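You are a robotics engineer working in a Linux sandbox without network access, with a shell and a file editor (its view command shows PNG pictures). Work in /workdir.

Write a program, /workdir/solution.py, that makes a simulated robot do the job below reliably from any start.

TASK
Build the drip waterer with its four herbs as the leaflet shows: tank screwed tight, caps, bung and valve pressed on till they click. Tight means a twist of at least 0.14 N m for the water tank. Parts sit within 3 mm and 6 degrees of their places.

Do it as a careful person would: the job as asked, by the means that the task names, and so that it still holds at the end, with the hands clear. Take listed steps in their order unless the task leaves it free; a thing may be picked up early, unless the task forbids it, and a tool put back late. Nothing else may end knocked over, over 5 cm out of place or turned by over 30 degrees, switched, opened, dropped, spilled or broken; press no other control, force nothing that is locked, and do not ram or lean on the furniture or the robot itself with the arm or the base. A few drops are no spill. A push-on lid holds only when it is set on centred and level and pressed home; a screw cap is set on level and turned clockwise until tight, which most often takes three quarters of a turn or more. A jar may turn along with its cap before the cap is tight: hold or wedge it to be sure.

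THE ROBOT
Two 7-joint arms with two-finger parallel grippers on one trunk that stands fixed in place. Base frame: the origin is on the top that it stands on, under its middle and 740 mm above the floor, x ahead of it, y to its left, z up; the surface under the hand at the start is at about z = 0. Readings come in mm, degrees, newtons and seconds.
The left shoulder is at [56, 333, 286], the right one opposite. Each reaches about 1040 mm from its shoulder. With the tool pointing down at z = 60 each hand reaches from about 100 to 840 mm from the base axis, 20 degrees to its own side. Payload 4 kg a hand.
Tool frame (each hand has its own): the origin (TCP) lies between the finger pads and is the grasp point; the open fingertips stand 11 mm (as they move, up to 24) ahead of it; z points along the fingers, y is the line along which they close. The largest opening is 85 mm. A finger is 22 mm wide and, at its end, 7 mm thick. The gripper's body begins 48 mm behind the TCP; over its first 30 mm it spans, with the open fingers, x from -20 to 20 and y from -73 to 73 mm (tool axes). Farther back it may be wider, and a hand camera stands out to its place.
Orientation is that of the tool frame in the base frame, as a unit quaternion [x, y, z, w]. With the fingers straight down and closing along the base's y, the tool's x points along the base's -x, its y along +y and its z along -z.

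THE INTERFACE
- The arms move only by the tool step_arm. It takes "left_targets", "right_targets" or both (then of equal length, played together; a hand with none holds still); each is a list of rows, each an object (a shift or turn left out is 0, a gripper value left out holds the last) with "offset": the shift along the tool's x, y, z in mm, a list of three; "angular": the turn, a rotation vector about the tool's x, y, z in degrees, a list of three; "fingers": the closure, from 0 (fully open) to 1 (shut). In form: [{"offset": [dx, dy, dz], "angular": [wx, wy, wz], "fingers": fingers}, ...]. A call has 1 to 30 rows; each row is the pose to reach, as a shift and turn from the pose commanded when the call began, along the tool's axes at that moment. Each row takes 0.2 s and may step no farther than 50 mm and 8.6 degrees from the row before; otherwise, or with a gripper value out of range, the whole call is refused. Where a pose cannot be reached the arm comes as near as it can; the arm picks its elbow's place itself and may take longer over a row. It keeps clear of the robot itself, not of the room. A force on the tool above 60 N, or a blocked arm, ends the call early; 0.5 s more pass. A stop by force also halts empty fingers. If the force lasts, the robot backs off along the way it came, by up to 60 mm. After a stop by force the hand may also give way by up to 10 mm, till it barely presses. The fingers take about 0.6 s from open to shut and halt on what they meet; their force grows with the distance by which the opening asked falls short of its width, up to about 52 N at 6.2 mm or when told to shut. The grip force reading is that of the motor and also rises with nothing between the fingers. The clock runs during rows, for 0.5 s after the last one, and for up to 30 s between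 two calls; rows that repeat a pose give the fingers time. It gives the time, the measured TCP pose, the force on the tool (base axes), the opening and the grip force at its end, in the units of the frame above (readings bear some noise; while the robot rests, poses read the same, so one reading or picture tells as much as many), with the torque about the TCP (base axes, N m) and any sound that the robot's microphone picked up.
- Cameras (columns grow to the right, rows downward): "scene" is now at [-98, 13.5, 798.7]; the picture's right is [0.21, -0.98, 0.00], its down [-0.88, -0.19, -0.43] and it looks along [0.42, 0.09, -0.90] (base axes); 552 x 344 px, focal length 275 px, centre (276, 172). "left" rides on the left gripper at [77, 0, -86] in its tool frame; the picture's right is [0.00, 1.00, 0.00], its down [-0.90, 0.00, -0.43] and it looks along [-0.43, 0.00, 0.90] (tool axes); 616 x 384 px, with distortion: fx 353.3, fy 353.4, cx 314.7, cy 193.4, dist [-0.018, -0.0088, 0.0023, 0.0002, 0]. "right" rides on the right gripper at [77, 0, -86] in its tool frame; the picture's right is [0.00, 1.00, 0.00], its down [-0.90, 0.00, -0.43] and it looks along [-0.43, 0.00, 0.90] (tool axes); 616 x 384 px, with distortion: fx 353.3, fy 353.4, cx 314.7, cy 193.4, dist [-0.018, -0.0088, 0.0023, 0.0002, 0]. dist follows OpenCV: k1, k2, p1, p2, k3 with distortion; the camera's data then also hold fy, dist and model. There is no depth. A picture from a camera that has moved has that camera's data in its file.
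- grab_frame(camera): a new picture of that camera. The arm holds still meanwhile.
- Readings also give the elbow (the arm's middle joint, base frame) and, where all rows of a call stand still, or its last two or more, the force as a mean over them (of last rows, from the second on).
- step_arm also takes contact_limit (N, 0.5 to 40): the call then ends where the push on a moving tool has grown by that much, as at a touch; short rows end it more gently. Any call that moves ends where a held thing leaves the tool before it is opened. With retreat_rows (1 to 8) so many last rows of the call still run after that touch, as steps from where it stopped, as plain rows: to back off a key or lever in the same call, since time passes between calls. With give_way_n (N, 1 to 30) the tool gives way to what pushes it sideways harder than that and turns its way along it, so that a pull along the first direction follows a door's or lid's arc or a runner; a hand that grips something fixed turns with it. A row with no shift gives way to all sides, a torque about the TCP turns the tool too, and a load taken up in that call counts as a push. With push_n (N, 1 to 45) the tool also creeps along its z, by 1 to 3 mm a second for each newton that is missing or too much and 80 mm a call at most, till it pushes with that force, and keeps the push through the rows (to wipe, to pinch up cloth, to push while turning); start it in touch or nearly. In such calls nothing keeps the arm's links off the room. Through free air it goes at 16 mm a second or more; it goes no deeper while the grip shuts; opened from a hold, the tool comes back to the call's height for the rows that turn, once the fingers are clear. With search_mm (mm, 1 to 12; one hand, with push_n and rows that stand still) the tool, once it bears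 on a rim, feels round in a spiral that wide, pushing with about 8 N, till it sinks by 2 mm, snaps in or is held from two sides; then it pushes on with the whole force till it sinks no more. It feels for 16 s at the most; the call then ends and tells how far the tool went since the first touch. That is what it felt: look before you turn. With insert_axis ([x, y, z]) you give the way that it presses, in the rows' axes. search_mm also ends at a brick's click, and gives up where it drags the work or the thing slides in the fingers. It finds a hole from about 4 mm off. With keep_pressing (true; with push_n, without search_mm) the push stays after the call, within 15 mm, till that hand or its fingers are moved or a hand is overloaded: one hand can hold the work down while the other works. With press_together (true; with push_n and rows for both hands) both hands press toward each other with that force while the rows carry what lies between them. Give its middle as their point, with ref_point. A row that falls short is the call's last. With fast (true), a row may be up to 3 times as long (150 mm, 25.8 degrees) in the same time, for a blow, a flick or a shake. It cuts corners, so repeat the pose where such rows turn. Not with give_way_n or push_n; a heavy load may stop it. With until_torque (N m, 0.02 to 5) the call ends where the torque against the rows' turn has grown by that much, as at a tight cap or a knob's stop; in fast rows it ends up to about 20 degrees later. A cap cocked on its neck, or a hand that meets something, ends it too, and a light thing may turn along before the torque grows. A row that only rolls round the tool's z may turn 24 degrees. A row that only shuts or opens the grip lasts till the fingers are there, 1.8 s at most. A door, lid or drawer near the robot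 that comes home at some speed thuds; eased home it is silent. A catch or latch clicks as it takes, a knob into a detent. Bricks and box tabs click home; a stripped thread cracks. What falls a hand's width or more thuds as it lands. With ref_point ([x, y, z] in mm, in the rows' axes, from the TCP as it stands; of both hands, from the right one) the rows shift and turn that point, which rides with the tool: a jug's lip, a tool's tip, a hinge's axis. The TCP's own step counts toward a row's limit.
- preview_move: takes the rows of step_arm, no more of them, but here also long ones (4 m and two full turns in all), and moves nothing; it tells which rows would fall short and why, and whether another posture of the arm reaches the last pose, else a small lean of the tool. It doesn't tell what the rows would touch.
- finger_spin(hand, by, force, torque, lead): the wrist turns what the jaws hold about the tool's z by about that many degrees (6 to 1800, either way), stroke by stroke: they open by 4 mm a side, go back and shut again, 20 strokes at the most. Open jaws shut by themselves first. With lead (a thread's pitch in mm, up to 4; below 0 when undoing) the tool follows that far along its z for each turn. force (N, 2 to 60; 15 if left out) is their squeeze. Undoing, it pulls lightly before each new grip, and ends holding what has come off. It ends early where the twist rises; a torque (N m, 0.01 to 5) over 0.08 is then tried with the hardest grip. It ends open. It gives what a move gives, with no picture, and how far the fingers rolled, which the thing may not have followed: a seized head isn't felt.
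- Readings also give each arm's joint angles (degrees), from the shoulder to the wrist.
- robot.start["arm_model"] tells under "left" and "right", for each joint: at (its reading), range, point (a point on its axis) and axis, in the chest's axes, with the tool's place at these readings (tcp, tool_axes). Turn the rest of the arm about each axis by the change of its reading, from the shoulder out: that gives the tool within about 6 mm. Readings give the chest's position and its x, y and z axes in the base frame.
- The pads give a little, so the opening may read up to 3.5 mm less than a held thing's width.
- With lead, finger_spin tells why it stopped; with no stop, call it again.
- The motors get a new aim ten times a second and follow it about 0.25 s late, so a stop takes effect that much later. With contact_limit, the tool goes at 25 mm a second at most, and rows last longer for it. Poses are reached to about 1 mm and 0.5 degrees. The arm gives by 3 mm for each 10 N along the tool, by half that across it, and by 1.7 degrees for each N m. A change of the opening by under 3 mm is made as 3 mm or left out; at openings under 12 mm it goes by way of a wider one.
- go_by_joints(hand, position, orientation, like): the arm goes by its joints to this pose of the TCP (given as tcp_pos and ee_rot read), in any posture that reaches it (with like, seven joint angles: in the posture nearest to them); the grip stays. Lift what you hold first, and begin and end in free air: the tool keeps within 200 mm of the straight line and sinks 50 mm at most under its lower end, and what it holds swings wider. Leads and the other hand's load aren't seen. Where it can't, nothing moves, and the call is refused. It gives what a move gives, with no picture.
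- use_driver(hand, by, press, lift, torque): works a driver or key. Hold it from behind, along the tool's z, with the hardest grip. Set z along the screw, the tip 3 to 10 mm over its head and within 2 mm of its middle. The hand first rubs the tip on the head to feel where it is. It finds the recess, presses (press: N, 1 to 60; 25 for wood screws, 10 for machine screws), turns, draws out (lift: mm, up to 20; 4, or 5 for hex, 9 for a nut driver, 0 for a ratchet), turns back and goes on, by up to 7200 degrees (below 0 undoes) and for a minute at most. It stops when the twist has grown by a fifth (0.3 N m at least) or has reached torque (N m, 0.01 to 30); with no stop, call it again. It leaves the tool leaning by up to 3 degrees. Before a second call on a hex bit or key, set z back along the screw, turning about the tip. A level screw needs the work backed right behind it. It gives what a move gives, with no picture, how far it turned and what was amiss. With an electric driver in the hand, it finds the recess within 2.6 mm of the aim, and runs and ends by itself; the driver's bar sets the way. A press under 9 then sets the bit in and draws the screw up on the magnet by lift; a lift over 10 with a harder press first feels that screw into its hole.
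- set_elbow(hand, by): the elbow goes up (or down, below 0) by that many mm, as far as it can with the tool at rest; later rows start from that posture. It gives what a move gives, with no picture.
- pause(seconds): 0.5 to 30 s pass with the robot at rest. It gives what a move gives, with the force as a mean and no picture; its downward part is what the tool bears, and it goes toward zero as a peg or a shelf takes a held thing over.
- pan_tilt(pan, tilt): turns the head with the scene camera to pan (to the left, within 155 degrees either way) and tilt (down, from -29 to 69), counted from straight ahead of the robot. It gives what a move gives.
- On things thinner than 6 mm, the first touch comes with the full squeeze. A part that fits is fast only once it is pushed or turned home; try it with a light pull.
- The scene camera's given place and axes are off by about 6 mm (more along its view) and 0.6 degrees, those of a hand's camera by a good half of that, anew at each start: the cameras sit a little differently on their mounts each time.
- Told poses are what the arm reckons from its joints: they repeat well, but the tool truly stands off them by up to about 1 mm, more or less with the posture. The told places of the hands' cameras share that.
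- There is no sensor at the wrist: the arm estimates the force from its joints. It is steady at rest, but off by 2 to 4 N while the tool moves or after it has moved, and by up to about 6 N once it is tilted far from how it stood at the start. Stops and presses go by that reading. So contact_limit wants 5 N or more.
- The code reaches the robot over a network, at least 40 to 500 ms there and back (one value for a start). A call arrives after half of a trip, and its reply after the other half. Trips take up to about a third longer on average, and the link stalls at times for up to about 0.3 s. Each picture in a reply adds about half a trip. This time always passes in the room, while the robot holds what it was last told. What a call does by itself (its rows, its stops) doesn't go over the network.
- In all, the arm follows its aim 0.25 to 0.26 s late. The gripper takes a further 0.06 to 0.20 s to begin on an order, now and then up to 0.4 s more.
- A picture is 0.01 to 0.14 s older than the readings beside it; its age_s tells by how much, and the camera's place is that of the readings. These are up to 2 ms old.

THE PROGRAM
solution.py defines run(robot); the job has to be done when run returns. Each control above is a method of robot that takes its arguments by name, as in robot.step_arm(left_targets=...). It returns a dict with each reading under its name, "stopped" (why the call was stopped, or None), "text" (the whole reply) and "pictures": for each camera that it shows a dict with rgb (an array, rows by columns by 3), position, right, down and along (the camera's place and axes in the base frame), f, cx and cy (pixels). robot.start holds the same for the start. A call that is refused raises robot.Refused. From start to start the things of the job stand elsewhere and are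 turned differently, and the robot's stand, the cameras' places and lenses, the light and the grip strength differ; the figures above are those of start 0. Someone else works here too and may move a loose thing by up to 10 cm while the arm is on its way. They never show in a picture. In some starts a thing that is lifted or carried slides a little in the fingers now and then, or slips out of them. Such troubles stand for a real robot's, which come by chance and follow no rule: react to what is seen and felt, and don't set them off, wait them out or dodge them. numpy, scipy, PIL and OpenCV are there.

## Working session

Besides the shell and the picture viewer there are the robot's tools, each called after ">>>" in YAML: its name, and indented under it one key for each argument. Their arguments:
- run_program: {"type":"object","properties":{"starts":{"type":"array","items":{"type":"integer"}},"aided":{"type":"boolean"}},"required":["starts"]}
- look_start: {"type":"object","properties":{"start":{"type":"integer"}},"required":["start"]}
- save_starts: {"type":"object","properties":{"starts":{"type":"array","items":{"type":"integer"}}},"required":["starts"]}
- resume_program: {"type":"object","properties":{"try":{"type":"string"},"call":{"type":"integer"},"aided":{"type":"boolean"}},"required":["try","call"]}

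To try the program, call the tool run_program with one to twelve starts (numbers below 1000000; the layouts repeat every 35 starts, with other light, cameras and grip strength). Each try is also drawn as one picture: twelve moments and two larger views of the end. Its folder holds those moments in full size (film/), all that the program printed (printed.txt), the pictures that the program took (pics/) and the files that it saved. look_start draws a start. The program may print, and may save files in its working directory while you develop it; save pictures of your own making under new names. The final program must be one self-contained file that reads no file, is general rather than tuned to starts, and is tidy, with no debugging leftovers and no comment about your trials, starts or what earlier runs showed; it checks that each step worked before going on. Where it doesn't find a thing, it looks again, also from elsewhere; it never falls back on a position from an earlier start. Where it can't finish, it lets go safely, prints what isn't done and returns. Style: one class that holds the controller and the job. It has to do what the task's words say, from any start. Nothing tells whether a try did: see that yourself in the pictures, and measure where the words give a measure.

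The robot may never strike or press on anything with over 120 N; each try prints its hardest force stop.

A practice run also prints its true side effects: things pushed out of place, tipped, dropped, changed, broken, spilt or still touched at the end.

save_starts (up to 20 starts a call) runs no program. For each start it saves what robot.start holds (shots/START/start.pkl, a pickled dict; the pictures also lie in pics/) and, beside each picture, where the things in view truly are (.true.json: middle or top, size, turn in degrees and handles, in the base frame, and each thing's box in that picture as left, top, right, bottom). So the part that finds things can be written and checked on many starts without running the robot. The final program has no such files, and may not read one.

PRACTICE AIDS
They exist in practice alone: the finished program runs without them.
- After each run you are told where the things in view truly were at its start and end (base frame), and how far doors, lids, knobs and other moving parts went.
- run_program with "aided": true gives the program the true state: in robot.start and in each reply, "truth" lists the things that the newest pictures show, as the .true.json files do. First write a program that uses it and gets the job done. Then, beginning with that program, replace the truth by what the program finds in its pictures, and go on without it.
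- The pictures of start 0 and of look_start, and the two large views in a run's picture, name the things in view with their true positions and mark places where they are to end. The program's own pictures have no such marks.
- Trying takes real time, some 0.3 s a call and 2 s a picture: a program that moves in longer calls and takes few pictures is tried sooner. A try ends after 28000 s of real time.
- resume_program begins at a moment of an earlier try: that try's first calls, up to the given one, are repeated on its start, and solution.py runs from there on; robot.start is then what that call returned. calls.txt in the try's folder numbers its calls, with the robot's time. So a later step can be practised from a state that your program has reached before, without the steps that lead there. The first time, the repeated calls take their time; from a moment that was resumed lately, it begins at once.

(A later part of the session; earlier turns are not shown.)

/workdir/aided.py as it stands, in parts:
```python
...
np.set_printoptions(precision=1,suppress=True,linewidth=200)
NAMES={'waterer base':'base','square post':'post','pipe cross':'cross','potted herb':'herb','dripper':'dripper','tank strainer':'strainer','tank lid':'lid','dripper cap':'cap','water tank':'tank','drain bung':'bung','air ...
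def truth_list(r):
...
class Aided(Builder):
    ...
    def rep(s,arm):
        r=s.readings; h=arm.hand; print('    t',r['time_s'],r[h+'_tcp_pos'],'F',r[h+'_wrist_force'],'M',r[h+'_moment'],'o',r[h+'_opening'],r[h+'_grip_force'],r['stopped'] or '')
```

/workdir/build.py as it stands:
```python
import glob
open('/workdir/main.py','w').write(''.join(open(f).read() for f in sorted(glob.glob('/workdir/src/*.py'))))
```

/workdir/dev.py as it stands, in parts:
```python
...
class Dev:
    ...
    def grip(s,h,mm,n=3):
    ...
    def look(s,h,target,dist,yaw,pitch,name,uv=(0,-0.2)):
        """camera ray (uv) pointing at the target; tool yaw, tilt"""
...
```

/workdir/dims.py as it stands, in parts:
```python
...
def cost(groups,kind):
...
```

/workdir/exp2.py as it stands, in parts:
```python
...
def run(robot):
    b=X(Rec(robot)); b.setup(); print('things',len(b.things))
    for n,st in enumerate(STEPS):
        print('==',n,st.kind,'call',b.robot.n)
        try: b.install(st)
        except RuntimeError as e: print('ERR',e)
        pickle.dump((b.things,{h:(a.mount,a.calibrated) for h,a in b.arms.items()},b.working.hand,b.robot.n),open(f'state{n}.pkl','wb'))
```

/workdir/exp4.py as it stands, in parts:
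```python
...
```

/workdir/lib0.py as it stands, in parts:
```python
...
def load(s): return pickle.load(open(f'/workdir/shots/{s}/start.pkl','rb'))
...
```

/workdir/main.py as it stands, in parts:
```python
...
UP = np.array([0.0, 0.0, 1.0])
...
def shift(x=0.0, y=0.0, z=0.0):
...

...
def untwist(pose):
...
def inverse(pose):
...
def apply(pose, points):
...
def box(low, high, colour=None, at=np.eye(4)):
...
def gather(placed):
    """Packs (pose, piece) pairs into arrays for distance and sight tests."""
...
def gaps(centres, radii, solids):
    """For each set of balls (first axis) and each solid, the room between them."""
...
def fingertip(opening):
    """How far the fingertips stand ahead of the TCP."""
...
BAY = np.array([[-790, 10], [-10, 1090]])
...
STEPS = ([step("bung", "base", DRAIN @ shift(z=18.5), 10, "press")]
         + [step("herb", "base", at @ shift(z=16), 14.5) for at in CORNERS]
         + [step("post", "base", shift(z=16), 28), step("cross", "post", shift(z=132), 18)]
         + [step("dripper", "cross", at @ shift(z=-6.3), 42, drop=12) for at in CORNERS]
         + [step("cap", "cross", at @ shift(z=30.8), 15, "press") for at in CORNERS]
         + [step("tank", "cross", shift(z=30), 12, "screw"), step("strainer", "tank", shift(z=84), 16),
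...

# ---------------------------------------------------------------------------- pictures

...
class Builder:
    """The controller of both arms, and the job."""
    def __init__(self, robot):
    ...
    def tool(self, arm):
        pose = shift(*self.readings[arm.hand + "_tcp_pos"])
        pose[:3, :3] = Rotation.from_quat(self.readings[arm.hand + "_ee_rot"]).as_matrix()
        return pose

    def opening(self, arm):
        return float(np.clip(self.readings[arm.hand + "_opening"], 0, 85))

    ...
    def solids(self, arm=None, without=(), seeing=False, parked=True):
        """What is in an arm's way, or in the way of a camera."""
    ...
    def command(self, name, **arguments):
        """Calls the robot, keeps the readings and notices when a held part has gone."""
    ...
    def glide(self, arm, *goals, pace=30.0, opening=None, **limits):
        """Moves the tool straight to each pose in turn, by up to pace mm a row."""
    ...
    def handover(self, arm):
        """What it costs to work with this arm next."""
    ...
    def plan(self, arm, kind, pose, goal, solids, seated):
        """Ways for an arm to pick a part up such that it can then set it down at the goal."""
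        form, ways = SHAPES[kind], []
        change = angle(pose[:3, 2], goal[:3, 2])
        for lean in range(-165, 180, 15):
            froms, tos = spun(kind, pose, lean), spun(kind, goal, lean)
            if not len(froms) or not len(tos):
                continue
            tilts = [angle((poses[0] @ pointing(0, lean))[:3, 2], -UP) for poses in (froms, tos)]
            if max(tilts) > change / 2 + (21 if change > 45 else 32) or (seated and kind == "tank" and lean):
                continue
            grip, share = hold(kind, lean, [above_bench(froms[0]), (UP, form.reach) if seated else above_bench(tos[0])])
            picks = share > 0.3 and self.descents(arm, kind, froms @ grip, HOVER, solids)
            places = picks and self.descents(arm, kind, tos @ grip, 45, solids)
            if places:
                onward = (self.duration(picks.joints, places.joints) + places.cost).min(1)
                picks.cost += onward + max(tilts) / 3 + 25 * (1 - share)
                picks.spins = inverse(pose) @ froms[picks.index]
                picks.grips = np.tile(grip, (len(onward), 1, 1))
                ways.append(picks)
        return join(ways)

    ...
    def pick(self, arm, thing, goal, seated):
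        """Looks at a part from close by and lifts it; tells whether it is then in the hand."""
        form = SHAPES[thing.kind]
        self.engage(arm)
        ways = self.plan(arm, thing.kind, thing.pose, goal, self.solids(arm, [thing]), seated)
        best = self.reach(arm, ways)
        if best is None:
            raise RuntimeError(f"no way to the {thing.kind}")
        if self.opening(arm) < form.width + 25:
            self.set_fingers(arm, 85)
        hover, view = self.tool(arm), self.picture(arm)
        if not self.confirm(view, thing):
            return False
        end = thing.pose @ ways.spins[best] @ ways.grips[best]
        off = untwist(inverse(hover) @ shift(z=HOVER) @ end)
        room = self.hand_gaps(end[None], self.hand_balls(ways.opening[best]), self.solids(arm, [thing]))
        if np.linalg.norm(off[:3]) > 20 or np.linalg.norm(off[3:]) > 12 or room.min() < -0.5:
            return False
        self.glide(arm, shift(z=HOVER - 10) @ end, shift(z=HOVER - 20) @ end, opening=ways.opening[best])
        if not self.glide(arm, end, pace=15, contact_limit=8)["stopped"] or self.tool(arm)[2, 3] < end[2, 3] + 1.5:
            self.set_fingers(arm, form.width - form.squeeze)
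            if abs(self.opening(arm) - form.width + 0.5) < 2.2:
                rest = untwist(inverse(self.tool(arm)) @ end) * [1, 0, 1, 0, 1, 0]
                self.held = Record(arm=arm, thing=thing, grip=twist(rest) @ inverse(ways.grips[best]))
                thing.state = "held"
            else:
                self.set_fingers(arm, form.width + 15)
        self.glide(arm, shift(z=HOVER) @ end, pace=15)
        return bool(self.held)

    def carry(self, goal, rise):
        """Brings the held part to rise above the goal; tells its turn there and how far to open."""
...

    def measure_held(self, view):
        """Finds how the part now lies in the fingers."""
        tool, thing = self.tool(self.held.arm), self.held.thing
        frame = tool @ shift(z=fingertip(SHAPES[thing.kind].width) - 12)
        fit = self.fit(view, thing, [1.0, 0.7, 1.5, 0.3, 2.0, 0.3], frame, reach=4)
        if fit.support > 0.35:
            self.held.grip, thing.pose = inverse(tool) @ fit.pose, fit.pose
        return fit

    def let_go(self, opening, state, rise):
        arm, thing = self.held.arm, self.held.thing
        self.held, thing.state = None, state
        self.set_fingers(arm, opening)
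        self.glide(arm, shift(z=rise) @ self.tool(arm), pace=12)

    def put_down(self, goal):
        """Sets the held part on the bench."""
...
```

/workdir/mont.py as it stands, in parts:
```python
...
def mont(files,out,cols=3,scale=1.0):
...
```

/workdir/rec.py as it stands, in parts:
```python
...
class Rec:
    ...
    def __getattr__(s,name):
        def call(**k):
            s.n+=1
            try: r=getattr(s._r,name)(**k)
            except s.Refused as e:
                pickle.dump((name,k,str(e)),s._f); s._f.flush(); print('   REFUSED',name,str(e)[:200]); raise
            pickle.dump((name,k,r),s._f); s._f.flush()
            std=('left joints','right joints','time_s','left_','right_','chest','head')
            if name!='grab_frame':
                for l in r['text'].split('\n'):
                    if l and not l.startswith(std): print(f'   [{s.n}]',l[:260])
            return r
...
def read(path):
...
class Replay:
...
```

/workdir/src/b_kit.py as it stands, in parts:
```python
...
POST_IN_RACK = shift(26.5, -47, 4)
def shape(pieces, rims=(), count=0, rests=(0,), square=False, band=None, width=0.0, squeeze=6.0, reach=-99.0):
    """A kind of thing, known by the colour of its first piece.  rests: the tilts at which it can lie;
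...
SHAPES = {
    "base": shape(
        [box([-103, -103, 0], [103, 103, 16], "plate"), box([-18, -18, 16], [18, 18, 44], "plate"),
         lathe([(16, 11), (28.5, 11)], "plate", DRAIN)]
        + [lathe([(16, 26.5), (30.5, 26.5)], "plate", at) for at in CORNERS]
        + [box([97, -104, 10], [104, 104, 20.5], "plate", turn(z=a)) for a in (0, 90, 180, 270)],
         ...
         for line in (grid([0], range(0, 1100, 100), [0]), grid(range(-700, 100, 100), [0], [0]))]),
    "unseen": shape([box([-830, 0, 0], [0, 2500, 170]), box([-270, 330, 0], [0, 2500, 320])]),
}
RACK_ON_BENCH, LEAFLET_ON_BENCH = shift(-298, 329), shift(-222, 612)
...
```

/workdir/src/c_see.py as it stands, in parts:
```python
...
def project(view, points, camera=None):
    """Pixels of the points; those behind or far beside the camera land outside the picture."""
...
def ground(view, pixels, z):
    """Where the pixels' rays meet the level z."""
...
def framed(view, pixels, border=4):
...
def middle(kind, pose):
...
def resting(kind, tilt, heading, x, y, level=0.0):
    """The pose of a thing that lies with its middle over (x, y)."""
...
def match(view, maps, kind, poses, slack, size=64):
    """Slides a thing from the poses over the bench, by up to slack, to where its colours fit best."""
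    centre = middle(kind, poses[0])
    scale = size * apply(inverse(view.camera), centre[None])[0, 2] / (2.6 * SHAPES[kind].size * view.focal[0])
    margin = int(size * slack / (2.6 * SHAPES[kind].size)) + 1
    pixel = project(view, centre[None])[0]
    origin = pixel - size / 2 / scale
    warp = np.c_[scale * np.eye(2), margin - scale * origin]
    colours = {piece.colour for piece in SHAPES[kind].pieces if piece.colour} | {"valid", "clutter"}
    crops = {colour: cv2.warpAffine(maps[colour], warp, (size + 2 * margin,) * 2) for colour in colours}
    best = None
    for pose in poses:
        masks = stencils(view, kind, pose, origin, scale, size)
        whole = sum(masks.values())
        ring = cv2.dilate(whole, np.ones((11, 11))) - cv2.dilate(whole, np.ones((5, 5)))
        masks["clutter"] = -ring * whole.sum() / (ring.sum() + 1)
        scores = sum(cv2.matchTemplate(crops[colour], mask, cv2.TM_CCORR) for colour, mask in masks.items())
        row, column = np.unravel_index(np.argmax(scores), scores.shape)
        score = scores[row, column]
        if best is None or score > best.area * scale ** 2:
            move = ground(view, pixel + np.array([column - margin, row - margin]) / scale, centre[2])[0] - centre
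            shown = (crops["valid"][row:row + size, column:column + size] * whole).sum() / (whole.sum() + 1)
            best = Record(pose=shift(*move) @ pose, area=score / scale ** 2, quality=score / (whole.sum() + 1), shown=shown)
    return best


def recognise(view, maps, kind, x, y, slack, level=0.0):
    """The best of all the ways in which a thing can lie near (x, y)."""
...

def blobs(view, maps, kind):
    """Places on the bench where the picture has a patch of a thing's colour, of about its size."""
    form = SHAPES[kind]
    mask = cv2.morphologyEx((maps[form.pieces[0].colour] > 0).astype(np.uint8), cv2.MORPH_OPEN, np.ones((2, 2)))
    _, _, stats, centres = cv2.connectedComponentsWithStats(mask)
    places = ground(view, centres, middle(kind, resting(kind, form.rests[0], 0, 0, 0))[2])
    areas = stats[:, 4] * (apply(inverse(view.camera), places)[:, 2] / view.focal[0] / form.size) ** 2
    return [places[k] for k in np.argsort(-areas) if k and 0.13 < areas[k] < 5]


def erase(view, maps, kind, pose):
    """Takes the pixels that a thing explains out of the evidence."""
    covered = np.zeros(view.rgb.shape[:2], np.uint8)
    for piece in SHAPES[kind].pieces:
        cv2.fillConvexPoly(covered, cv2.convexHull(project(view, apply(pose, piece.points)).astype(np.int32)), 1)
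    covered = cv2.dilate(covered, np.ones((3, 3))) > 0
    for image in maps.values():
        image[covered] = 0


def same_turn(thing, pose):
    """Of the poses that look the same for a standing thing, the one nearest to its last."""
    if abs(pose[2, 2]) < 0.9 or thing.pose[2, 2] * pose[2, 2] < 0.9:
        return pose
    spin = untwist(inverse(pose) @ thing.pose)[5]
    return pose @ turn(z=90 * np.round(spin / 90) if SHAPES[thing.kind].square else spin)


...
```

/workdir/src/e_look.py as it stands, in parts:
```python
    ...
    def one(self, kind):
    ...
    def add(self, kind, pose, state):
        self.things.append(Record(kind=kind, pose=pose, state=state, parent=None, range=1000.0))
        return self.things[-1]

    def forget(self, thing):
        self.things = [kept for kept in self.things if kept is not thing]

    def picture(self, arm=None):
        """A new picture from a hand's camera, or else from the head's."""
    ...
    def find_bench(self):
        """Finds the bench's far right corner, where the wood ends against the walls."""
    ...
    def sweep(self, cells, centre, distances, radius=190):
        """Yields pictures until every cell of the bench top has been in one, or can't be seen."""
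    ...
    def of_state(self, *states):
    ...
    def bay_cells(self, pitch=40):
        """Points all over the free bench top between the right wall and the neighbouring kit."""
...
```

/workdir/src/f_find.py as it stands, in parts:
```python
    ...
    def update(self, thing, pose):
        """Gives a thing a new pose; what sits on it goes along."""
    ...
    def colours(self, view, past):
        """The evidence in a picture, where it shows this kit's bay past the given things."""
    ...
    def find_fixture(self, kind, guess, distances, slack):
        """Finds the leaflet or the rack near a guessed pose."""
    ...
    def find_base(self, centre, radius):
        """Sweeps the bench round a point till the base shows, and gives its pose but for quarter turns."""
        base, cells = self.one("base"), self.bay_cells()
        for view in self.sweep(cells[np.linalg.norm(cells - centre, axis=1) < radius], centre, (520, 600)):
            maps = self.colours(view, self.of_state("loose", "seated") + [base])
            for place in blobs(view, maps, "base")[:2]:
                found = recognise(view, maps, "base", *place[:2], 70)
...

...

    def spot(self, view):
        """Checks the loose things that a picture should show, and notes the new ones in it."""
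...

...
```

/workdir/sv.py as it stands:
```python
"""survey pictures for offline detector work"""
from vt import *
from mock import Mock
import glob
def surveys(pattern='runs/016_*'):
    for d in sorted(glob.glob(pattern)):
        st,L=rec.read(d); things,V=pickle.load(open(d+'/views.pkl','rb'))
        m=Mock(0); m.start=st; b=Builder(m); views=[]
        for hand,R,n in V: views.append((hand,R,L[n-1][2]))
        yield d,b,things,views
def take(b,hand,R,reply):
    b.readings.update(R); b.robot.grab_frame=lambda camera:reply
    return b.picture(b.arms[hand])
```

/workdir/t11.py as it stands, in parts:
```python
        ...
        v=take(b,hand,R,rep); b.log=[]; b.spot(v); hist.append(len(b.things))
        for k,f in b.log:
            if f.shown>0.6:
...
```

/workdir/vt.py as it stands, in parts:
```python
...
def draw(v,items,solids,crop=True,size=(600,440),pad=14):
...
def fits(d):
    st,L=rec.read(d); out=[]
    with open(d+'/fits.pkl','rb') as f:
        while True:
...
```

View /workdir/start0/pics/000_scene.png

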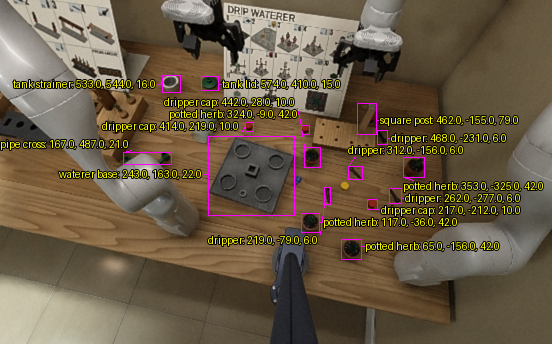

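```bash
cd /workdir; python3 - <<'EOF'
import re
def sub(path, old, new):
    s=open(path).read(); assert s.count(old)==1,(path,old,s.count(old)); open(path,'w').write(s.replace(old,new))
sub('src/b_kit.py','''    "unseen": shape([box([-830, 0, 0], [0, 2500, 170]), box([-270, 330, 0], [0, 2500, 320])]),
''','''    "low things": shape([box([-830, 0, 0], [0, 2500, 170])]),
    "tall things": shape([box([-270, 330, 0], [0, 2500, 320])]),
''')
s=open('src/c_see.py').read()
a=s.index('def blobs('); b=s.index('def erase(')
s=s[:a]+'''def blobs(view, maps, kind, colour):
    """Places on the bench where the picture has a patch of the colour, of about a thing's size."""
    form = SHAPES[kind]
    mask = cv2.morphologyEx((maps[colour] > 0).astype(np.uint8), cv2.MORPH_OPEN, np.ones((2, 2)))
    _, _, stats, centres = cv2.connectedComponentsWithStats(mask)
    places = ground(view, centres, middle(kind, resting(kind, form.rests[0], 0, 0, 0))[2])
    areas = stats[:, 4] * (apply(inverse(view.camera), places)[:, 2] / view.focal[0] / form.size) ** 2
    return [places[k] for k in np.argsort(-areas) if k and 0.13 < areas[k] < 5]


'''+s[b:]
open('src/c_see.py','w').write(s)
sub('src/e_look.py','state=state, parent=None, range=1000.0))','state=state, parent=None, range=1000.0, quality=1.0))')
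s=open('src/f_find.py').read()
s=s.replace('blobs(view, maps, "base")[:2]','blobs(view, maps, "base", "plate")[:2]')
a=s.index('    def spot(')
s=s[:a]+'''    def find_rack(self, guess):
        """Finds the rack, and with it the post that stands in it; gives the picture."""
        found = self.find_fixture("rack", guess, (400, 480), 110)
        rack = self.one("rack") or self.add("rack", found.pose, "fixed")
        self.update(rack, found.pose)
        if not self.one("post"):
            self.add("post", rack.pose @ POST_IN_RACK, "loose").parent = rack
        self.update(rack, self.fit(found.view, rack, [3, 3, 0, 0, 0, 1], reach=4).pose)
        return found.view

    def spot(self, view):
        """Checks the loose things that a picture should show, and notes the new ones in it."""
        known = [thing for thing in self.of_state("loose") if SHAPES[thing.kind].count]
        maps, eye = self.colours(view, known), view.camera[:3, 3]

        def note(thing, found):
            distance = np.linalg.norm(middle(thing.kind, found.pose) - eye) / found.shown ** 3
            if distance < 1.2 * thing.range:
                thing.pose, thing.range, thing.quality = same_turn(thing, found.pose), distance, found.quality

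        for kind, form in SHAPES.items():
            for thing in [thing for thing in self.of_state("loose") if thing.kind == kind and form.count]:
                centre = middle(kind, thing.pose)
                if framed(view, project(view, centre[None]), -40)[0]:
                    found = recognise(view, maps, kind, *centre[:2], 12)
                    if found.quality > 0.4:
                        note(thing, found)
                    elif found.shown > 0.8 and np.linalg.norm(centre - eye) < max(450, 1.2 * thing.range):
                        self.forget(thing)
                        continue
                    erase(view, maps, kind, thing.pose)
            for colour in {piece.colour: 0 for piece in form.pieces if form.count}:
                for place in blobs(view, maps, kind, colour):
                    found = recognise(view, maps, kind, *place[:2], 0.7 * form.size)
                    if found.shown > 0.6 and found.quality > 0.45:
                        body = gather([(found.pose, piece) for piece in form.pieces])
                        for thing in self.of_state("loose"):
                            if gaps(middle(thing.kind, thing.pose)[None, None], np.zeros(1), body).min() < 3:
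                                self.forget(thing)
                        note(self.add(kind, found.pose, "loose"), found)
                        erase(view, maps, kind, found.pose)

    def loose(self, kind):
        return [thing for thing in self.of_state("loose") if thing.kind == kind]

    def search(self, kind, centre):
        """Sweeps the bench outward from a point till a part of this kind shows."""
        for distances in ((380, 460), (280, 340)):
            for view in self.sweep(self.bay_cells(), centre, distances):
                self.spot(view)
                if self.loose(kind):
                    return
        raise RuntimeError(f"no {kind} was found")

    def survey(self):
        """Finds the bench, what stands on it and all parts, keeping above whatever isn't seen yet."""
        self.find_bench()
        bench = self.one("bench")
        tall, low = (self.add(kind, bench.pose, "unseen") for kind in ("tall things", "low things"))
        for arm in self.arms.values():
            self.glide(arm, shift(z=max(0, 370 - self.tool(arm)[2, 3])) @ self.tool(arm), opening=85)
        leaflet = self.find_fixture("leaflet", bench.pose @ LEAFLET_ON_BENCH, (540, 620), 110).pose
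        self.add("leaflet", leaflet, "fixed")
        self.forget(tall)
        view = self.find_rack(bench.pose @ RACK_ON_BENCH)
        bench.pose = self.fit(view, bench, [15, 15, 0, 0, 0, 0], reach=30).pose
        low.pose = shift(z=-80) @ bench.pose
        self.add("base", self.find_base(leaflet[:3, 3] - [240, 30, 0], 700), "fixed")
        for view in self.sweep(self.bay_cells(), self.one("base").pose[:3, 3], (430, 520)):
            self.spot(view)
        self.forget(low)

    def confirm(self, view, thing):
        """Measures a loose part from close by; tells whether it is still there."""
        self.spot(view)
        if not any(thing is each for each in self.things):
            return False
        round_ = not SHAPES[thing.kind].square and abs(thing.pose[2, 2]) > 0.9
        fit = self.fit(view, thing, [3, 3, 0, 0, 0, 0 if round_ else 4], reach=4)
        if fit.support > 0.3:
            thing.pose = fit.pose
        elif thing.parent:
            self.find_rack(thing.parent.pose)
        else:
            self.forget(thing)
        return fit.support > 0.3
'''
open('src/f_find.py','w').write(s)
EOF
python3 build.py; sed -i 's/for k,f in b.log:/for k,f in [(t.kind,Record(pose=t.pose,quality=t.quality,shown=1)) for t in b.things if SHAPES[t.kind].count and hist.__len__()==len(views)]:/' t11.py; OMP_NUM_THREADS=1 python3 t11.py
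```

```text
_start11 [15, 19, 21, 21, 21, 21, 21, 23, 23] [] 0.7s
_start16 [15, 19, 19, 23, 23, 23, 23, 23, 23] ['strainer:999'] 0.6s
_start17 [12, 16, 19, 20, 20, 21, 23, 23, 23] [] 0.6s
_start31 [14, 19, 19, 21, 23, 23, 23, 23, 23] [] 0.7s
6_start4 [15, 19, 20, 22, 23, 24, 24, 24, 24] ['dripper:14', 'herb:10', 'dripper:12', 'herb:13', 'dripper:12', 'cap:21', 'cap:22', 'cap:13', 'cap:14', 'valve:13'] 0.7s
6_start6 [16, 20, 22, 22, 23, 23, 23, 23, 23] [] 0.7s
6_start7 [14, 19, 21, 22, 22, 22, 22, 23, 23] ['strainer:999'] 0.7s
6_start9 [11, 15, 18, 18, 23, 23, 23, 23, 23] [] 0.7s
herb good [0.51, 0.63, 0.68, 0.69, 0.7, 0.71] 0.755 bad []
cap good [0.58, 0.6, 0.64, 0.64, 0.65, 0.65] 0.705 bad [0.79, 0.79]
dripper good [0.47, 0.62, 0.7, 0.72, 0.73, 0.73] 0.77 bad [1.0]
cross good [0.7, 0.71, 0.72, 0.72, 0.73, 0.75] 0.725 bad []
tank good [0.69, 0.71, 0.72, 0.75, 0.83, 0.84] 0.79 bad [0.45, 0.61]
lid good [0.94, 0.94, 0.95, 0.96, 0.97, 0.97] 0.965 bad []
strainer good [0.82, 0.85, 0.87, 0.94, 0.94, 0.95] 0.905 bad []
bung good [0.69, 0.77, 0.86, 0.87, 0.9, 0.94] 0.885 bad []
valve good [0.49, 0.56, 0.58, 0.61, 0.62, 0.64] 0.615 bad []
```

```bash
cd /workdir; python3 - <<'EOF'
def sub(path, old, new):
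    s=open(path).read(); assert s.count(old)==1,(path,old,s.count(old)); open(path,'w').write(s.replace(old,new))
sub('src/c_see.py','''best = Record(pose=shift(*move) @ pose, area=score / scale ** 2, quality=score / (whole.sum() + 1), shown=shown)''',
'''best = Record(kind=kind, pose=shift(*move) @ pose, area=score / scale ** 2,
                          quality=score / (whole.sum() + 1), shown=shown)''')
sub('src/c_see.py','''def same_turn(''','''def sightings(view, maps, hints):
    """The parts that a picture shows, at patches of their colours or near (kind, place) hints."""
    taken = []
    for seeds in (hints, []):
        seeds = seeds + [(kind, place) for kind, form in SHAPES.items() if form.count
                         for colour in {piece.colour: 0 for piece in form.pieces}
                         for place in blobs(view, maps, kind, colour)]
        readings = [recognise(view, maps, kind, *place[:2], 0.7 * SHAPES[kind].size) for kind, place in seeds]
        for reading in sorted(readings, key=lambda each: -each.area * abs(each.quality)):
            found = match(view, maps, reading.kind, [reading.pose], 0)
            if found.shown > 0.6 and found.quality > 0.45:
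                taken.append(found)
                erase(view, maps, found.kind, found.pose)
    return taken


def same_turn(''')
s=open('src/f_find.py').read()
a=s.index('    def spot('); b=s.index('    def loose(')
s=s[:a]+'''    def spot(self, view):
        """Brings the list of loose parts up to date with a picture; the closer and fuller view counts."""
        known = [thing for thing in self.of_state("loose") if SHAPES[thing.kind].count]
        maps, eye = self.colours(view, known), view.camera[:3, 3]
        known = [thing for thing in known if framed(view, project(view, middle(thing.kind, thing.pose)[None]), 0)[0]]
        for thing in known:
            thing.shown = match(view, maps, thing.kind, [thing.pose], 0).shown
        for found in sightings(view, maps, [(thing.kind, middle(thing.kind, thing.pose)) for thing in known]):
            body = gather([(found.pose, piece) for piece in SHAPES[found.kind].pieces])
            there = [thing for thing in self.of_state("loose") if SHAPES[thing.kind].count
                     and gaps(middle(thing.kind, thing.pose)[None, None], np.zeros(1), body).min() < 8]
            distance = np.linalg.norm(middle(found.kind, found.pose) - eye) / found.shown ** 3
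            for thing in there:
                thing.shown = 0
            if all(distance / found.quality < 1.2 * thing.range / thing.quality for thing in there):
                same = next((thing for thing in there if thing.kind == found.kind), None)
                same = same or self.add(found.kind, found.pose, "loose")
                same.pose, same.range, same.quality = same_turn(same, found.pose), distance, found.quality
                self.forget(*(thing for thing in there if thing is not same))
        self.forget(*(thing for thing in known if thing.shown > 0.8
                      and np.linalg.norm(thing.pose[:3, 3] - eye) < max(330, 0.9 * thing.range)))

'''+s[b:]
open('src/f_find.py','w').write(s)
sub('src/e_look.py','''    def forget(self, thing):
        self.things = [kept for kept in self.things if kept is not thing]''','''    def forget(self, *gone):
        self.things = [thing for thing in self.things if not any(thing is each for each in gone)]''')
EOF
python3 build.py; OMP_NUM_THREADS=1 python3 t11.py
```

```text
_start11 [15, 19, 21, 21, 21, 21, 21, 23, 23] [] 1.0s
_start16 [15, 19, 19, 23, 23, 23, 23, 23, 23] [] 0.9s
_start17 [12, 16, 19, 20, 20, 21, 23, 23, 23] [] 0.8s
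_start31 [14, 19, 19, 21, 23, 23, 23, 23, 23] [] 1.1s
6_start4 [15, 20, 21, 22, 23, 24, 24, 24, 24] ['dripper:14', 'herb:10', 'dripper:12', 'herb:13', 'dripper:13', 'cap:17', 'cap:22', 'cap:13', 'cap:14', 'valve:13'] 1.0s
6_start6 [16, 20, 22, 22, 23, 23, 23, 23, 23] [] 1.1s
6_start7 [14, 19, 21, 22, 22, 22, 22, 23, 23] [] 1.1s
6_start9 [11, 15, 18, 18, 23, 23, 23, 23, 23] [] 1.1s
herb good [0.7, 0.72, 0.72, 0.72, 0.73, 0.73] 0.775 bad []
dripper good [0.47, 0.7, 0.72, 0.73, 0.73, 0.73] 0.775 bad [0.55]
cap good [0.61, 0.65, 0.66, 0.66, 0.68, 0.69] 0.76 bad [0.79, 0.8]
lid good [0.93, 0.94, 0.94, 0.96, 0.97, 0.98] 0.965 bad []
cross good [0.7, 0.71, 0.72, 0.73, 0.75, 0.77] 0.74 bad []
tank good [0.7, 0.71, 0.72, 0.75, 0.84, 0.85] 0.7949999999999999 bad []
strainer good [0.82, 0.85, 0.88, 0.94, 0.94, 0.95] 0.94 bad []
bung good [0.77, 0.86, 0.88, 0.9, 0.94, 0.94] 0.9199999999999999 bad []
valve good [0.49, 0.58, 0.62, 0.64, 0.64, 0.68] 0.64 bad []
```

```bash
cd /workdir; python3 - <<'EOF'
def sub(path, old, new):
    s=open(path).read(); assert s.count(old)==1,(path,old,s.count(old)); open(path,'w').write(s.replace(old,new))
sub('src/g_handle.py','''                thing.state = "held"
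''','''                thing.state, thing.parent = "held", None
                self.learn_grip(self.picture(arm))
''')
s=open('src/g_handle.py').read()
a=s.index('    def measure_held('); b=s.index('    def let_go(')
s=s[:a]+'''    def fit_held(self, view, grip, give):
        """Fits the held part, starting from a pose in the tool; give: how far it may have slid."""
        tool, thing = self.tool(self.held.arm), self.held.thing
        thing.pose = tool @ grip
        frame = tool @ shift(z=fingertip(SHAPES[thing.kind].width) - 12)
        fit = self.fit(view, thing, [give, 1, give, 0.2, 0.7 * give, 0.3], frame)
        fit.grip, thing.pose = inverse(tool) @ fit.pose, tool @ self.held.grip
        return fit

    def learn_grip(self, view):
        """Notes how the part lies in the fingers, and how it looks there, while it still stands."""
        held, tool = self.held, self.tool(self.held.arm)
        held.thing.pose = tool @ held.grip
        fit = self.fit(view, held.thing, [1, 1, 0, 0, 0, 0])
        if fit.support > 0.4:
            held.grip = inverse(tool) @ fit.pose
        held.look = self.fit_held(view, held.grip, 3).grip

    def measure_held(self, view):
        """Follows a slide of the part in the fingers by the change of its look."""
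        held = self.held
        stayed = self.fit_held(view, held.look, 0.3)
        slid = max((self.fit_held(view, shift(x, 0, z) @ held.look, 3)
                    for x, z in ((0, 0), (0, 4), (0, 8), (0, -4), (4, 0), (-4, 0), (8, 0), (-8, 0))),
                   key=lambda fit: fit.support)
        if slid.support > max(0.35, stayed.support + 0.12):
            held.grip, held.look = slid.grip @ inverse(held.look) @ held.grip, slid.grip
            held.thing.pose = self.tool(held.arm) @ held.grip

'''+s[b:]
open('src/g_handle.py','w').write(s)
open('src/h_job.py','w').write('''
    # ---------------------------------------------------------------------- the job

    def choose(self, things, goal, seated):
        """The cheapest pair of an arm and one of the parts for a move to the goal, with its cost; or None."""
        pairs = []
        for thing in things:
            for arm in sorted(self.arms.values(), key=self.handover):
                if all(cost > self.handover(arm) + 15 for cost, _, _ in pairs):
                    ways = self.plan(arm, thing.kind, thing.pose, goal, self.solids(arm, [thing], parked=False), seated)
                    if ways:
                        pairs.append((ways.cost.min() + self.handover(arm) + 30 * (1 - thing.quality), arm, thing))
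        return min(pairs, key=lambda pair: pair[0], default=None)

    def free_spots(self, thing, goal):
        """Places on the bench with room round them, the better ones first."""
        cells = self.bay_cells(25)
        room = gaps(cells[:, None] + 30 * UP, np.zeros(1), self.solids(without=[thing], parked=False)[1:]).min(1)

    def relay(self, thing, goal):
        """Moves or turns a part on the bench so that an arm can then bring it to the goal."""
        cells = self.bay_cells(25)
        room = gaps(cells[:, None] + 200 * UP, np.zeros(1), self.solids(parked=False)).min(1)
        others = self.solids(without=[thing, self.one("bench")], parked=False)
        room = np.minimum(room - 60, gaps(cells[:, None] + 30 * UP, np.zeros(1), others).min(1))
        inside = apply(inverse(self.one("bench").pose), cells)[:, :2]
        room = np.minimum(room, np.minimum(inside - BAY[0], BAY[1] - inside).min(1))
        scores = np.minimum(room, 90) - cdist(cells, [goal[:3, 3], thing.pose[:3, 3]]).sum(1) / 20
        form, plans = SHAPES[thing.kind], []
        for _ in range(12):
            x, y, _ = place = cells[np.argmax(scores)]
            scores[np.linalg.norm(cells - place, axis=1) < 90] = -np.inf
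            tilt = 0 if 0 in form.rests and thing.pose[2, 2] > -0.7 else next(t for t in form.rests if t % 180)
            for heading in range(0, 360, 90) if tilt else [0, 45][:1 + form.square]:
                pose = resting(thing.kind, tilt, heading, x, y)
                there = self.choose([thing], pose, False)
                if there:
                    start, thing.pose = thing.pose, pose
                    onward = self.choose([thing], goal, True)
                    thing.pose = start
                    if onward:
                        plans.append((there[0] + onward[0], there[1], pose))
            if len(plans) > 1:
                break
        if not plans:
            raise RuntimeError(f"the {thing.kind} is out of reach")
        _, arm, pose = min(plans, key=lambda plan: plan[0])
        if self.pick(arm, thing, pose, False):
            self.put_down(pose)

    def fetch(self, kind, goal):
        """Gets a part of this kind into a hand, held such that it can go to the goal."""
        centre = goal[:3, 3]
        for _ in range(6):
            if not self.loose(kind):
                self.search(kind, centre)
            things = sorted(self.loose(kind), key=lambda thing: -thing.quality)
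            best = self.choose(things, goal, True)
            centre = (best[2] if best else things[0]).pose[:3, 3] * [1, 1, 0]
            if best is None:
                self.relay(things[0], goal)
            elif self.pick(*best[1:], goal, True):
                return
        raise RuntimeError(f"no {kind} could be picked up")

    def push(self, force, **extra):
        arm = self.held.arm
        return self.command("step_arm", **{arm.hand + "_targets": [{}] * 6}, push_n=force,
                            insert_axis=list(-self.tool(arm)[2, :3]), **extra)

    def locate(self, view, thing):
        """Measures a piece of the waterer anew; tells whether it is where it was."""
        fit = self.fit(view, thing, [1.5, 1.5, 0, 0, 0, 0.5 * SHAPES[thing.kind].square])
        if fit.support > 0.3:
            self.update(thing, fit.pose)
        return fit.support > 0.3

    def install(self, step):
        """Carries out one step of the leaflet."""
        parent = self.one(step.parent)
        if not self.held:
            self.fetch(step.kind, shift(z=step.drop) @ parent.pose @ step.seat)
        arm, thing = self.held.arm, self.held.thing
        spin, opening = self.carry(shift(z=step.drop) @ parent.pose @ step.seat, step.depth - step.drop + 20)
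        view = self.picture(arm)
        self.measure_held(view)
        anchor = self.one("base") if step.parent == "post" else parent
        if not self.locate(view, anchor):
            self.find_again()
            return False
        for attempt in range(3):
            goal = parent.pose @ step.seat @ spin
            end = goal @ inverse(self.held.grip)
            self.glide(arm, shift(z=step.depth + 4) @ end, pace=10)
            self.glide(arm, shift(z=step.drop - 1.5) @ end, pace=3, contact_limit=6)
            left = thing.pose[2, 3] - goal[2, 3]
            self.note(f"left {left:.1f}")
            if left < max(step.depth - 2.5, step.drop + 2):
                break
            if attempt:
                self.push(15, search_mm=4)
                left = thing.pose[2, 3] - goal[2, 3]
                self.note(f"searched, left {left:.1f}")
                if left < step.depth - 2.5:
                    break
            self.glide(arm, shift(z=8) @ self.tool(arm), pace=4)
            view = self.picture(arm)
            self.measure_held(view)
            self.locate(view, anchor)
        else:
            raise RuntimeError(f"the {thing.kind} doesn't go in")
        if step.fixing == "press":
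            for force in (15, 30, 45):
                text = self.push(force)["text"]
                self.note(f"pressed {force}, left {thing.pose[2, 3] - goal[2, 3]:.1f}")
                if "click" in text:
                    break
        elif step.fixing == "screw":
            self.picture(arm)
            held, self.held = self.held, None
            self.command("finger_spin", hand=arm.hand, by=720, force=20, torque=0.22, lead=3)
            self.note("spun")
            self.held = held
        elif left > step.drop + 1.5:
            self.push(10)
            self.note(f"pushed, left {thing.pose[2, 3] - goal[2, 3]:.1f}")
        self.let_go(opening, "seated", max(60, step.depth + 25))
        thing.pose, thing.parent = goal, parent
        view = self.picture(arm)
        self.fit(view, thing, [1, 1, 3, 1, 1, 0.5 * SHAPES[thing.kind].square])
        if thing.kind in ("post", "cross", "tank", "strainer", "lid"):
            self.locate(view, thing)
        return True

    def find_again(self):
        """Finds the waterer after it has been moved."""
        base = self.one("base")
        pose = self.find_base(base.pose[:3, 3], 200)
        self.update(base, same_turn(base, pose))

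    def build(self, steps):
        for step in steps:
            for _ in range(5):
                try:
                    if self.install(step):
                        break
                except RuntimeError as trouble:
                    print(trouble)
            else:
                return False
        return True
''')
s=open('src/h_job.py').read()
a=s.index('    def free_spots('); b=s.index('    def relay(')
open('src/h_job.py','w').write(s[:a]+s[b:])
sub('src/g_handle.py','''            if max(tilts) > change / 2 + (21 if change > 45 else 32) or (seated and kind == "tank" and lean):''','''            if max(tilts) > change / 2 + (21 if change > 45 else 32) or (seated and kind == "tank" and lean):''')
EOF
cat > dev2.py <<'EOF'
"""dev harness: logs estimates against truth, saves states for resuming"""
from main import *
import main, pickle, os, sys, time, traceback
from rec import Rec
np.set_printoptions(precision=1,suppress=True,linewidth=220)
NAMES={'waterer base':'base','square post':'post','pipe cross':'cross','potted herb':'herb','dripper':'dripper','tank strainer':'strainer','tank lid':'lid','dripper cap':'cap','water tank':'tank','drain bung':'bung','air valve':'valve'}
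def truth_list(r):
    T=r.get('truth') or []
    return T['things'] if isinstance(T,dict) else T
class Dev(Builder):
    truth={}
    def picture(s,arm=None):
        v=Builder.picture(s,arm); s.truth={'truth':s.robot.last.get('truth')}; v.n=s.robot.n; return v
    def true(s,kind,near):
        T=[t for t in truth_list(s.truth) if NAMES.get(t['name'])==kind]
        return min(T,key=lambda t:np.linalg.norm(np.array(t['centre'])-near)) if T else None
    def fit(s,view,thing,spread,frame=None,reach=3.0):
        f=Builder.fit(s,view,thing,spread,frame,reach); who=sys._getframe(1).f_code.co_name
        c=middle(thing.kind,f.pose); t=s.true(thing.kind,c)
        pickle.dump(Record(n=view.n,who=who,kind=thing.kind,state=thing.state,pose=thing.pose,spread=spread,frame=frame,reach=reach,fit=f,solids=s.solids(view.arm,[thing],seeing=True),camera=view.camera,hand=view.arm.hand,tool=s.tool(view.arm),opening=s.opening(view.arm),true=t),FF); FF.flush()
        if who!='fit_held' or spread[0]<1: print(f'  [{view.n}] {who} {thing.kind} sup {f.support:.2f} n {f.count} ch',f.change,'at',c,'err',t and (c-t['centre']),t and (t['yaw'],t['tilt']))
        return f
    def measure_held(s,view):
        g=s.held.grip; r=Builder.measure_held(s,view); th=s.held.thing; c=middle(th.kind,th.pose); t=s.true(th.kind,c)
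        print(f'  [{view.n}] held {th.kind} slide',untwist(s.held.grip@inverse(g)),'err',t and (c-t['centre']),t and t['tilt']); return r
    def note(s,text):
        r=s.readings; h=(s.held.arm.hand if s.held else s.lasthand); print('   ',text,'| t',r['time_s'],h,r[h+'_tcp_pos'],'F',r[h+'_wrist_force'],'M',r[h+'_moment'],'o',r[h+'_opening'])
    def engage(s,arm):
        s.lasthand=arm.hand; return Builder.engage(s,arm)
    def install(s,step):
        n=next(k for k,x in enumerate(STEPS) if x is step)
        print('==',n,step.kind,'call',s.robot.n,'t',s.readings['time_s'],'cpu %.0f'%time.process_time())
        if not os.path.exists(f'state{n}.pkl'):
            d={k:v for k,v in vars(s).items() if k not in('robot','truth')}; d['readings']={k:v for k,v in s.readings.items() if k!='pictures'}
            pickle.dump((d,s.robot.n),open(f'state{n}.pkl','wb'))
        s.reached=n; return Builder.install(s,step)
def run(robot,resume=None,last=99):
    global FF
    FF=open('fits.pkl','wb'); out=sys.stdout; sys.stdout=open('log.txt','w',buffering=1); ok=False; b=Dev.__new__(Dev); b.reached=-1; err=''
    try:
        if resume:
            d,n=pickle.load(open(f'/workdir/runs/{resume[0]}/state{resume[1]}.pkl','rb')); vars(b).update(d); b.robot=Rec(robot); b.robot.n=b.robot.n0=n; first=resume[1]
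            pickle.dump(n,open('first_call.pkl','wb'))
        else:
            b.__init__(Rec(robot)); b.survey(); first=0
            print('things',[(t.kind,round(float(t.quality),2)) for t in b.things if t.quality<0.6],len(b.things),'bench',b.one('bench').pose[:2,3]-b.one('post').pose[:2,3])
        ok=b.build(STEPS[first:last])
    except Exception as e:
        traceback.print_exc(file=sys.stdout); err=repr(e)[:200]
    sys.stdout=out; print('ok' if ok else 'FAILED',b.reached,err,'t',b.readings['time_s'],'cpu %.0f'%time.process_time())
EOF
python3 - <<'EOF'
s=open('/workdir/rec.py').read()
s=s.replace("pickle.dump((name,k,r),s._f); s._f.flush()\n","pickle.dump((name,k,r),s._f); s._f.flush(); s.last=r\n")
open('/workdir/rec.py','w').write(s)
EOF
cat solution.py; python3 build.py; python3 -c "import main"
```

```text
import sys; sys.path.insert(0,'/workdir')
from exp4 import run
```

```bash
cd /workdir; printf "import sys; sys.path.insert(0,'/workdir')\nfrom dev2 import run\n" > solution.py
```

```text
(no output)
```

>>> run_program:
  starts: [0,2,5]
  aided: true

```text
start 0: the program ran to its end; ended at 56 s after 25 calls; force stops 0; side effects: none; picture: runs/017_start0/film.png
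truly, at the start (base frame, mm): waterer base middle [243.0, 163.0, 22.0], turned -98.0 degrees; square post middle [462.0, -155.0, 79.0], turned -90.0 degrees; pipe cross middle [167.0, 487.0, 21.0], turned 109.0 degrees; potted herb middle [117.0, -36.0, 42.0], turned -41.0 degrees; dripper middle [312.0, -156.0, 6.0], turned 143.0 degrees; potted herb middle [65.0, -156.0, 42.0], turned -113.0 degrees; dripper middle [468.0, -231.0, 6.0], turned 121.0 degrees; potted herb middle [324.0, -9.0, 42.0], turned -53.0 degrees; dripper middle [219.0, -79.0, 6.0], turned 105.0 degrees; potted herb middle [353.0, -325.0, 42.0], turned -171.0 degrees; dripper middle [262.0, -277.0, 6.0], turned -58.0 degrees; tank strainer middle [533.0, 544.0, 16.0], turned 127.0 degrees; tank lid middle [574.0, 410.0, 15.0], turned 69.0 degrees; dripper cap middle [217.0, -212.0, 10.0], turned -57.0 degrees; dripper cap middle [442.0, 28.0, 10.0], turned 162.0 degrees; dripper cap middle [414.0, 219.0, 10.0], turned -141.0 degrees
truly, at the end (base frame, mm): waterer base middle [243.0, 163.0, 22.0], turned -98.0 degrees; square post middle [462.0, -155.0, 79.0], turned -90.0 degrees; pipe cross middle [167.0, 487.0, 21.0], turned 109.0 degrees; potted herb middle [117.0, -36.0, 42.0], turned -41.0 degrees; dripper middle [312.0, -156.0, 6.0], turned 143.0 degrees; potted herb middle [65.0, -156.0, 42.0], turned -113.0 degrees; dripper middle [468.0, -231.0, 6.0], turned 121.0 degrees; potted herb middle [324.0, -9.0, 42.0], turned -53.0 degrees; dripper middle [219.0, -79.0, 6.0], turned 105.0 degrees; potted herb middle [353.0, -325.0, 42.0], turned -171.0 degrees; dripper middle [262.0, -277.0, 6.0], turned -58.0 degrees; tank strainer middle [533.0, 544.0, 16.0], turned 127.0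 degrees; dripper cap middle [217.0, -212.0, 10.0], turned -57.0 degrees; dripper cap middle [442.0, 28.0, 10.0], turned 162.0 degrees; dripper cap middle [414.0, 219.0, 10.0], turned -141.0 degrees; dripper cap middle [532.0, -192.0, 10.0], turned -6.0 degrees
FAILED -1 RuntimeError("the base isn't where it was") t 55.4 cpu 6

start 2: the program ran to its end; ended at 54 s after 24 calls; force stops 0; side effects: none; picture: runs/017_start2/film.png
truly, at the start (base frame, mm): waterer base middle [309.0, 50.0, 22.0], turned -90.0 degrees; square post middle [462.0, -255.0, 79.0], turned -90.0 degrees; pipe cross middle [317.0, 294.0, 21.0], turned -1.0 degrees; potted herb middle [52.0, -116.0, 42.0], turned -7.0 degrees; dripper middle [446.0, 100.0, 6.0], turned 139.0 degrees; potted herb middle [104.0, 59.0, 42.0], turned -163.0 degrees; dripper middle [240.0, -286.0, 6.0], turned 160.0 degrees; potted herb middle [298.0, -108.0, 42.0], turned -82.0 degrees; dripper middle [342.0, -200.0, 6.0], turned -171.0 degrees; potted herb middle [222.0, -205.0, 42.0], turned -166.0 degrees; dripper middle [508.0, -273.0, 6.0], turned 59.0 degrees; tank strainer middle [517.0, 329.0, 16.0], turned 4.0 degrees; tank lid middle [450.0, 203.0, 15.0], turned -87.0 degrees; dripper cap middle [323.0, -349.0, 10.0], turned 6.0 degrees; dripper cap middle [158.0, -239.0, 10.0], turned -15.0 degrees; dripper cap middle [292.0, -196.0, 10.0], turned 108.0 degrees
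truly, at the end (base frame, mm): waterer base middle [309.0, 50.0, 22.0], turned -90.0 degrees; square post middle [462.0, -255.0, 79.0], turned -90.0 degrees; pipe cross middle [317.0, 294.0, 21.0], turned -1.0 degrees; potted herb middle [52.0, -116.0, 42.0], turned -7.0 degrees; dripper middle [446.0, 100.0, 6.0], turned 139.0 degrees; potted herb middle [104.0, 59.0, 42.0], turned -163.0 degrees; dripper middle [240.0, -286.0, 6.0], turned 160.0 degrees; potted herb middle [298.0, -108.0, 42.0], turned -82.0 degrees; dripper middle [342.0, -200.0, 6.0], turned -171.0 degrees; potted herb middle [222.0, -205.0, 42.0], turned -166.0 degrees; tank strainer middle [517.0, 329.0, 16.0], turned 4.0 degrees; tank lid middle [450.0, 203.0, 15.0], turned -87.0 degrees; dripper cap middle [323.0, -349.0, 10.0], turned 6.0 degrees; dripper cap middle [158.0, -239.0, 10.0], turned -15.0 degrees; dripper cap middle [292.0, -196.0, 10.0], turned 108.0 degrees; dripper cap middle [130.0, -123.0, 10.0], turned 54.0 degrees
FAILED -1 RuntimeError("the base isn't where it was") t 53.1 cpu 5

start 5: the program ran to its end; ended at 51 s after 21 calls; force stops 0; side effects: none; picture: runs/017_start5/film.png
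truly, at the start (base frame, mm): waterer base middle [309.0, -150.0, 22.0], turned -90.0 degrees; square post middle [462.0, -455.0, 79.0], turned -90.0 degrees; pipe cross middle [256.0, 59.0, 21.0], turned -87.0 degrees; potted herb middle [87.0, -171.0, 42.0], turned 117.0 degrees; dripper middle [219.0, -302.0, 6.0], turned 162.0 degrees; potted herb middle [250.0, -408.0, 42.0], turned -4.0 degrees; dripper middle [497.0, -527.0, 6.0], turned 129.0 degrees; potted herb middle [322.0, -310.0, 42.0], turned 118.0 degrees; dripper middle [223.0, -569.0, 6.0], turned 9.0 degrees; potted herb middle [331.0, -464.0, 42.0], turned -76.0 degrees; dripper middle [331.0, -553.0, 6.0], turned 5.0 degrees; tank strainer middle [391.0, 57.0, 16.0], turned -51.0 degrees; tank lid middle [333.0, 218.0, 15.0], turned 81.0 degrees; dripper cap middle [384.0, -553.0, 10.0], turned 1.0 degrees; dripper cap middle [459.0, -220.0, 10.0], turned 60.0 degrees; dripper cap middle [589.0, -394.0, 10.0], turned -65.0 degrees
truly, at the end (base frame, mm): waterer base middle [309.0, -150.0, 22.0], turned -90.0 degrees; square post middle [462.0, -455.0, 79.0], turned -90.0 degrees; pipe cross middle [256.0, 59.0, 21.0], turned -87.0 degrees; potted herb middle [87.0, -171.0, 42.0], turned 117.0 degrees; dripper middle [219.0, -302.0, 6.0], turned 162.0 degrees; potted herb middle [250.0, -408.0, 42.0], turned -4.0 degrees; potted herb middle [322.0, -310.0, 42.0], turned 118.0 degrees; potted herb middle [331.0, -464.0, 42.0], turned -76.0 degrees; tank strainer middle [391.0, 57.0, 16.0], turned -51.0 degrees; tank lid middle [333.0, 218.0, 15.0], turned 81.0 degrees; dripper cap middle [384.0, -553.0, 10.0], turned 1.0 degrees; dripper cap middle [459.0, -220.0, 10.0], turned 60.0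 degrees; dripper cap middle [589.0, -394.0, 10.0], turned -65.0 degrees; dripper cap middle [289.0, -544.0, 10.0], turned 8.0 degrees; water tank middle [540.0, 199.0, 30.0], turned 25.0 degrees; drain bung middle [138.0, -389.0, 13.0], turned 156.0 degrees
FAILED -1 RuntimeError("the base isn't where it was") t 50.3 cpu 4
```

```bash
cd /workdir; cat > t13.py <<'EOF'
from vt import *
import sys, dev2, rec
ims=[]
for d in sys.argv[1:]:
    print(open(d+'/log.txt').read().split('Traceback')[0])
    b=Builder(rec.Replay(d)); A=main.align; log=[]
    def al(sights,kind,pose,*a,**k):
        f=A(sights,kind,pose,*a,**k); log.append((sights,kind,pose,f)); return f
    main.align=al
    try: b.survey()
    except (RuntimeError,rec.Replay.End) as e: print(e)
    main.align=A
    for sights,kind,pose,f in log:
        print(kind,len(sights),pose[:3,3],'->',f.pose[:3,3],untwist(f.pose)[5].round(1),'sup %.2f'%f.support,f.count,untwist(f.mount))
    sights,kind,pose,f=log[-1]
    for v,s in sights:
        v.camera=v.camera@f.mount; ims.append(draw(v,[(kind,f.pose)],s,size=(400,330)))
mont(ims,'tmp/a.png',4)
EOF
OMP_NUM_THREADS=1 python3 t13.py runs/017_start0 runs/017_start2 runs/017_start5
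```

```text
  [15] find_rack rack sup 0.00 n 0 ch [0. 0. 0. 0. 0. 0.] at [ 430.7 -104.8   15.5] err None None
  [15] survey bench sup 0.00 n 0 ch [0. 0. 0. 0. 0. 0.] at [ 730. -430.  750.] err None None

the base isn't where it was
rack 1 [ 430.7 -104.8    0. ] -> [ 430.7 -104.8    0. ] 0.0 sup 0.00 0 [0. 0. 0. 0. 0. 0.]
bench 1 [ 730. -430.    0.] -> [ 730. -430.    0.] 0.0 sup 0.00 0 [0. 0. 0. 0. 0. 0.]
base 1 [239.  164.7   0. ] -> [239.  164.7   0. ] 81.0 sup 0.00 0 [0. 0. 0. 0. 0. 0.]
base 4 [239.  164.7   0. ] -> [239.  164.7   0. ] 81.0 sup 0.00 0 [0. 0. 0. 0. 0. 0.]
  [13] find_rack rack sup 0.00 n 0 ch [0. 0. 0. 0. 0. 0.] at [ 435.8 -207.3   15.5] err None None
  [13] survey bench sup 0.00 n 0 ch [0. 0. 0. 0. 0. 0.] at [ 730. -540.  750.] err None None

the base isn't where it was
rack 1 [ 435.8 -207.3    0. ] -> [ 435.8 -207.3    0. ] -0.5 sup 0.00 0 [0. 0. 0. 0. 0. 0.]
bench 1 [ 730. -540.    0.] -> [ 730. -540.    0.] 0.0 sup 0.00 0 [0. 0. 0. 0. 0. 0.]
base 1 [307.7  52.8   0. ] -> [307.7  52.8   0. ] 3.0 sup 0.00 0 [0. 0. 0. 0. 0. 0.]
base 4 [307.7  52.8   0. ] -> [307.7  52.8   0. ] 3.0 sup 0.00 0 [0. 0. 0. 0. 0. 0.]
  [11] find_rack rack sup 0.00 n 0 ch [0. 0. 0. 0. 0. 0.] at [ 437.4 -405.1   15.5] err None None
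  [11] survey bench sup 0.00 n 0 ch [0. 0. 0. 0. 0. 0.] at [ 730. -720.  750.] err None None

the base isn't where it was
rack 1 [ 437.4 -405.1    0. ] -> [ 437.4 -405.1    0. ] -0.5 sup 0.00 0 [0. 0. 0. 0. 0. 0.]
bench 1 [ 730. -720.    0.] -> [ 730. -720.    0.] 0.0 sup 0.00 0 [0. 0. 0. 0. 0. 0.]
base 1 [ 310.8 -149.8    0. ] -> [ 310.8 -149.8    0. ] 0.0 sup 0.00 0 [0. 0. 0. 0. 0. 0.]
base 4 [ 310.8 -149.8    0. ] -> [ 310.8 -149.8    0. ] 0.0 sup 0.00 0 [0. 0. 0. 0. 0. 0.]
```

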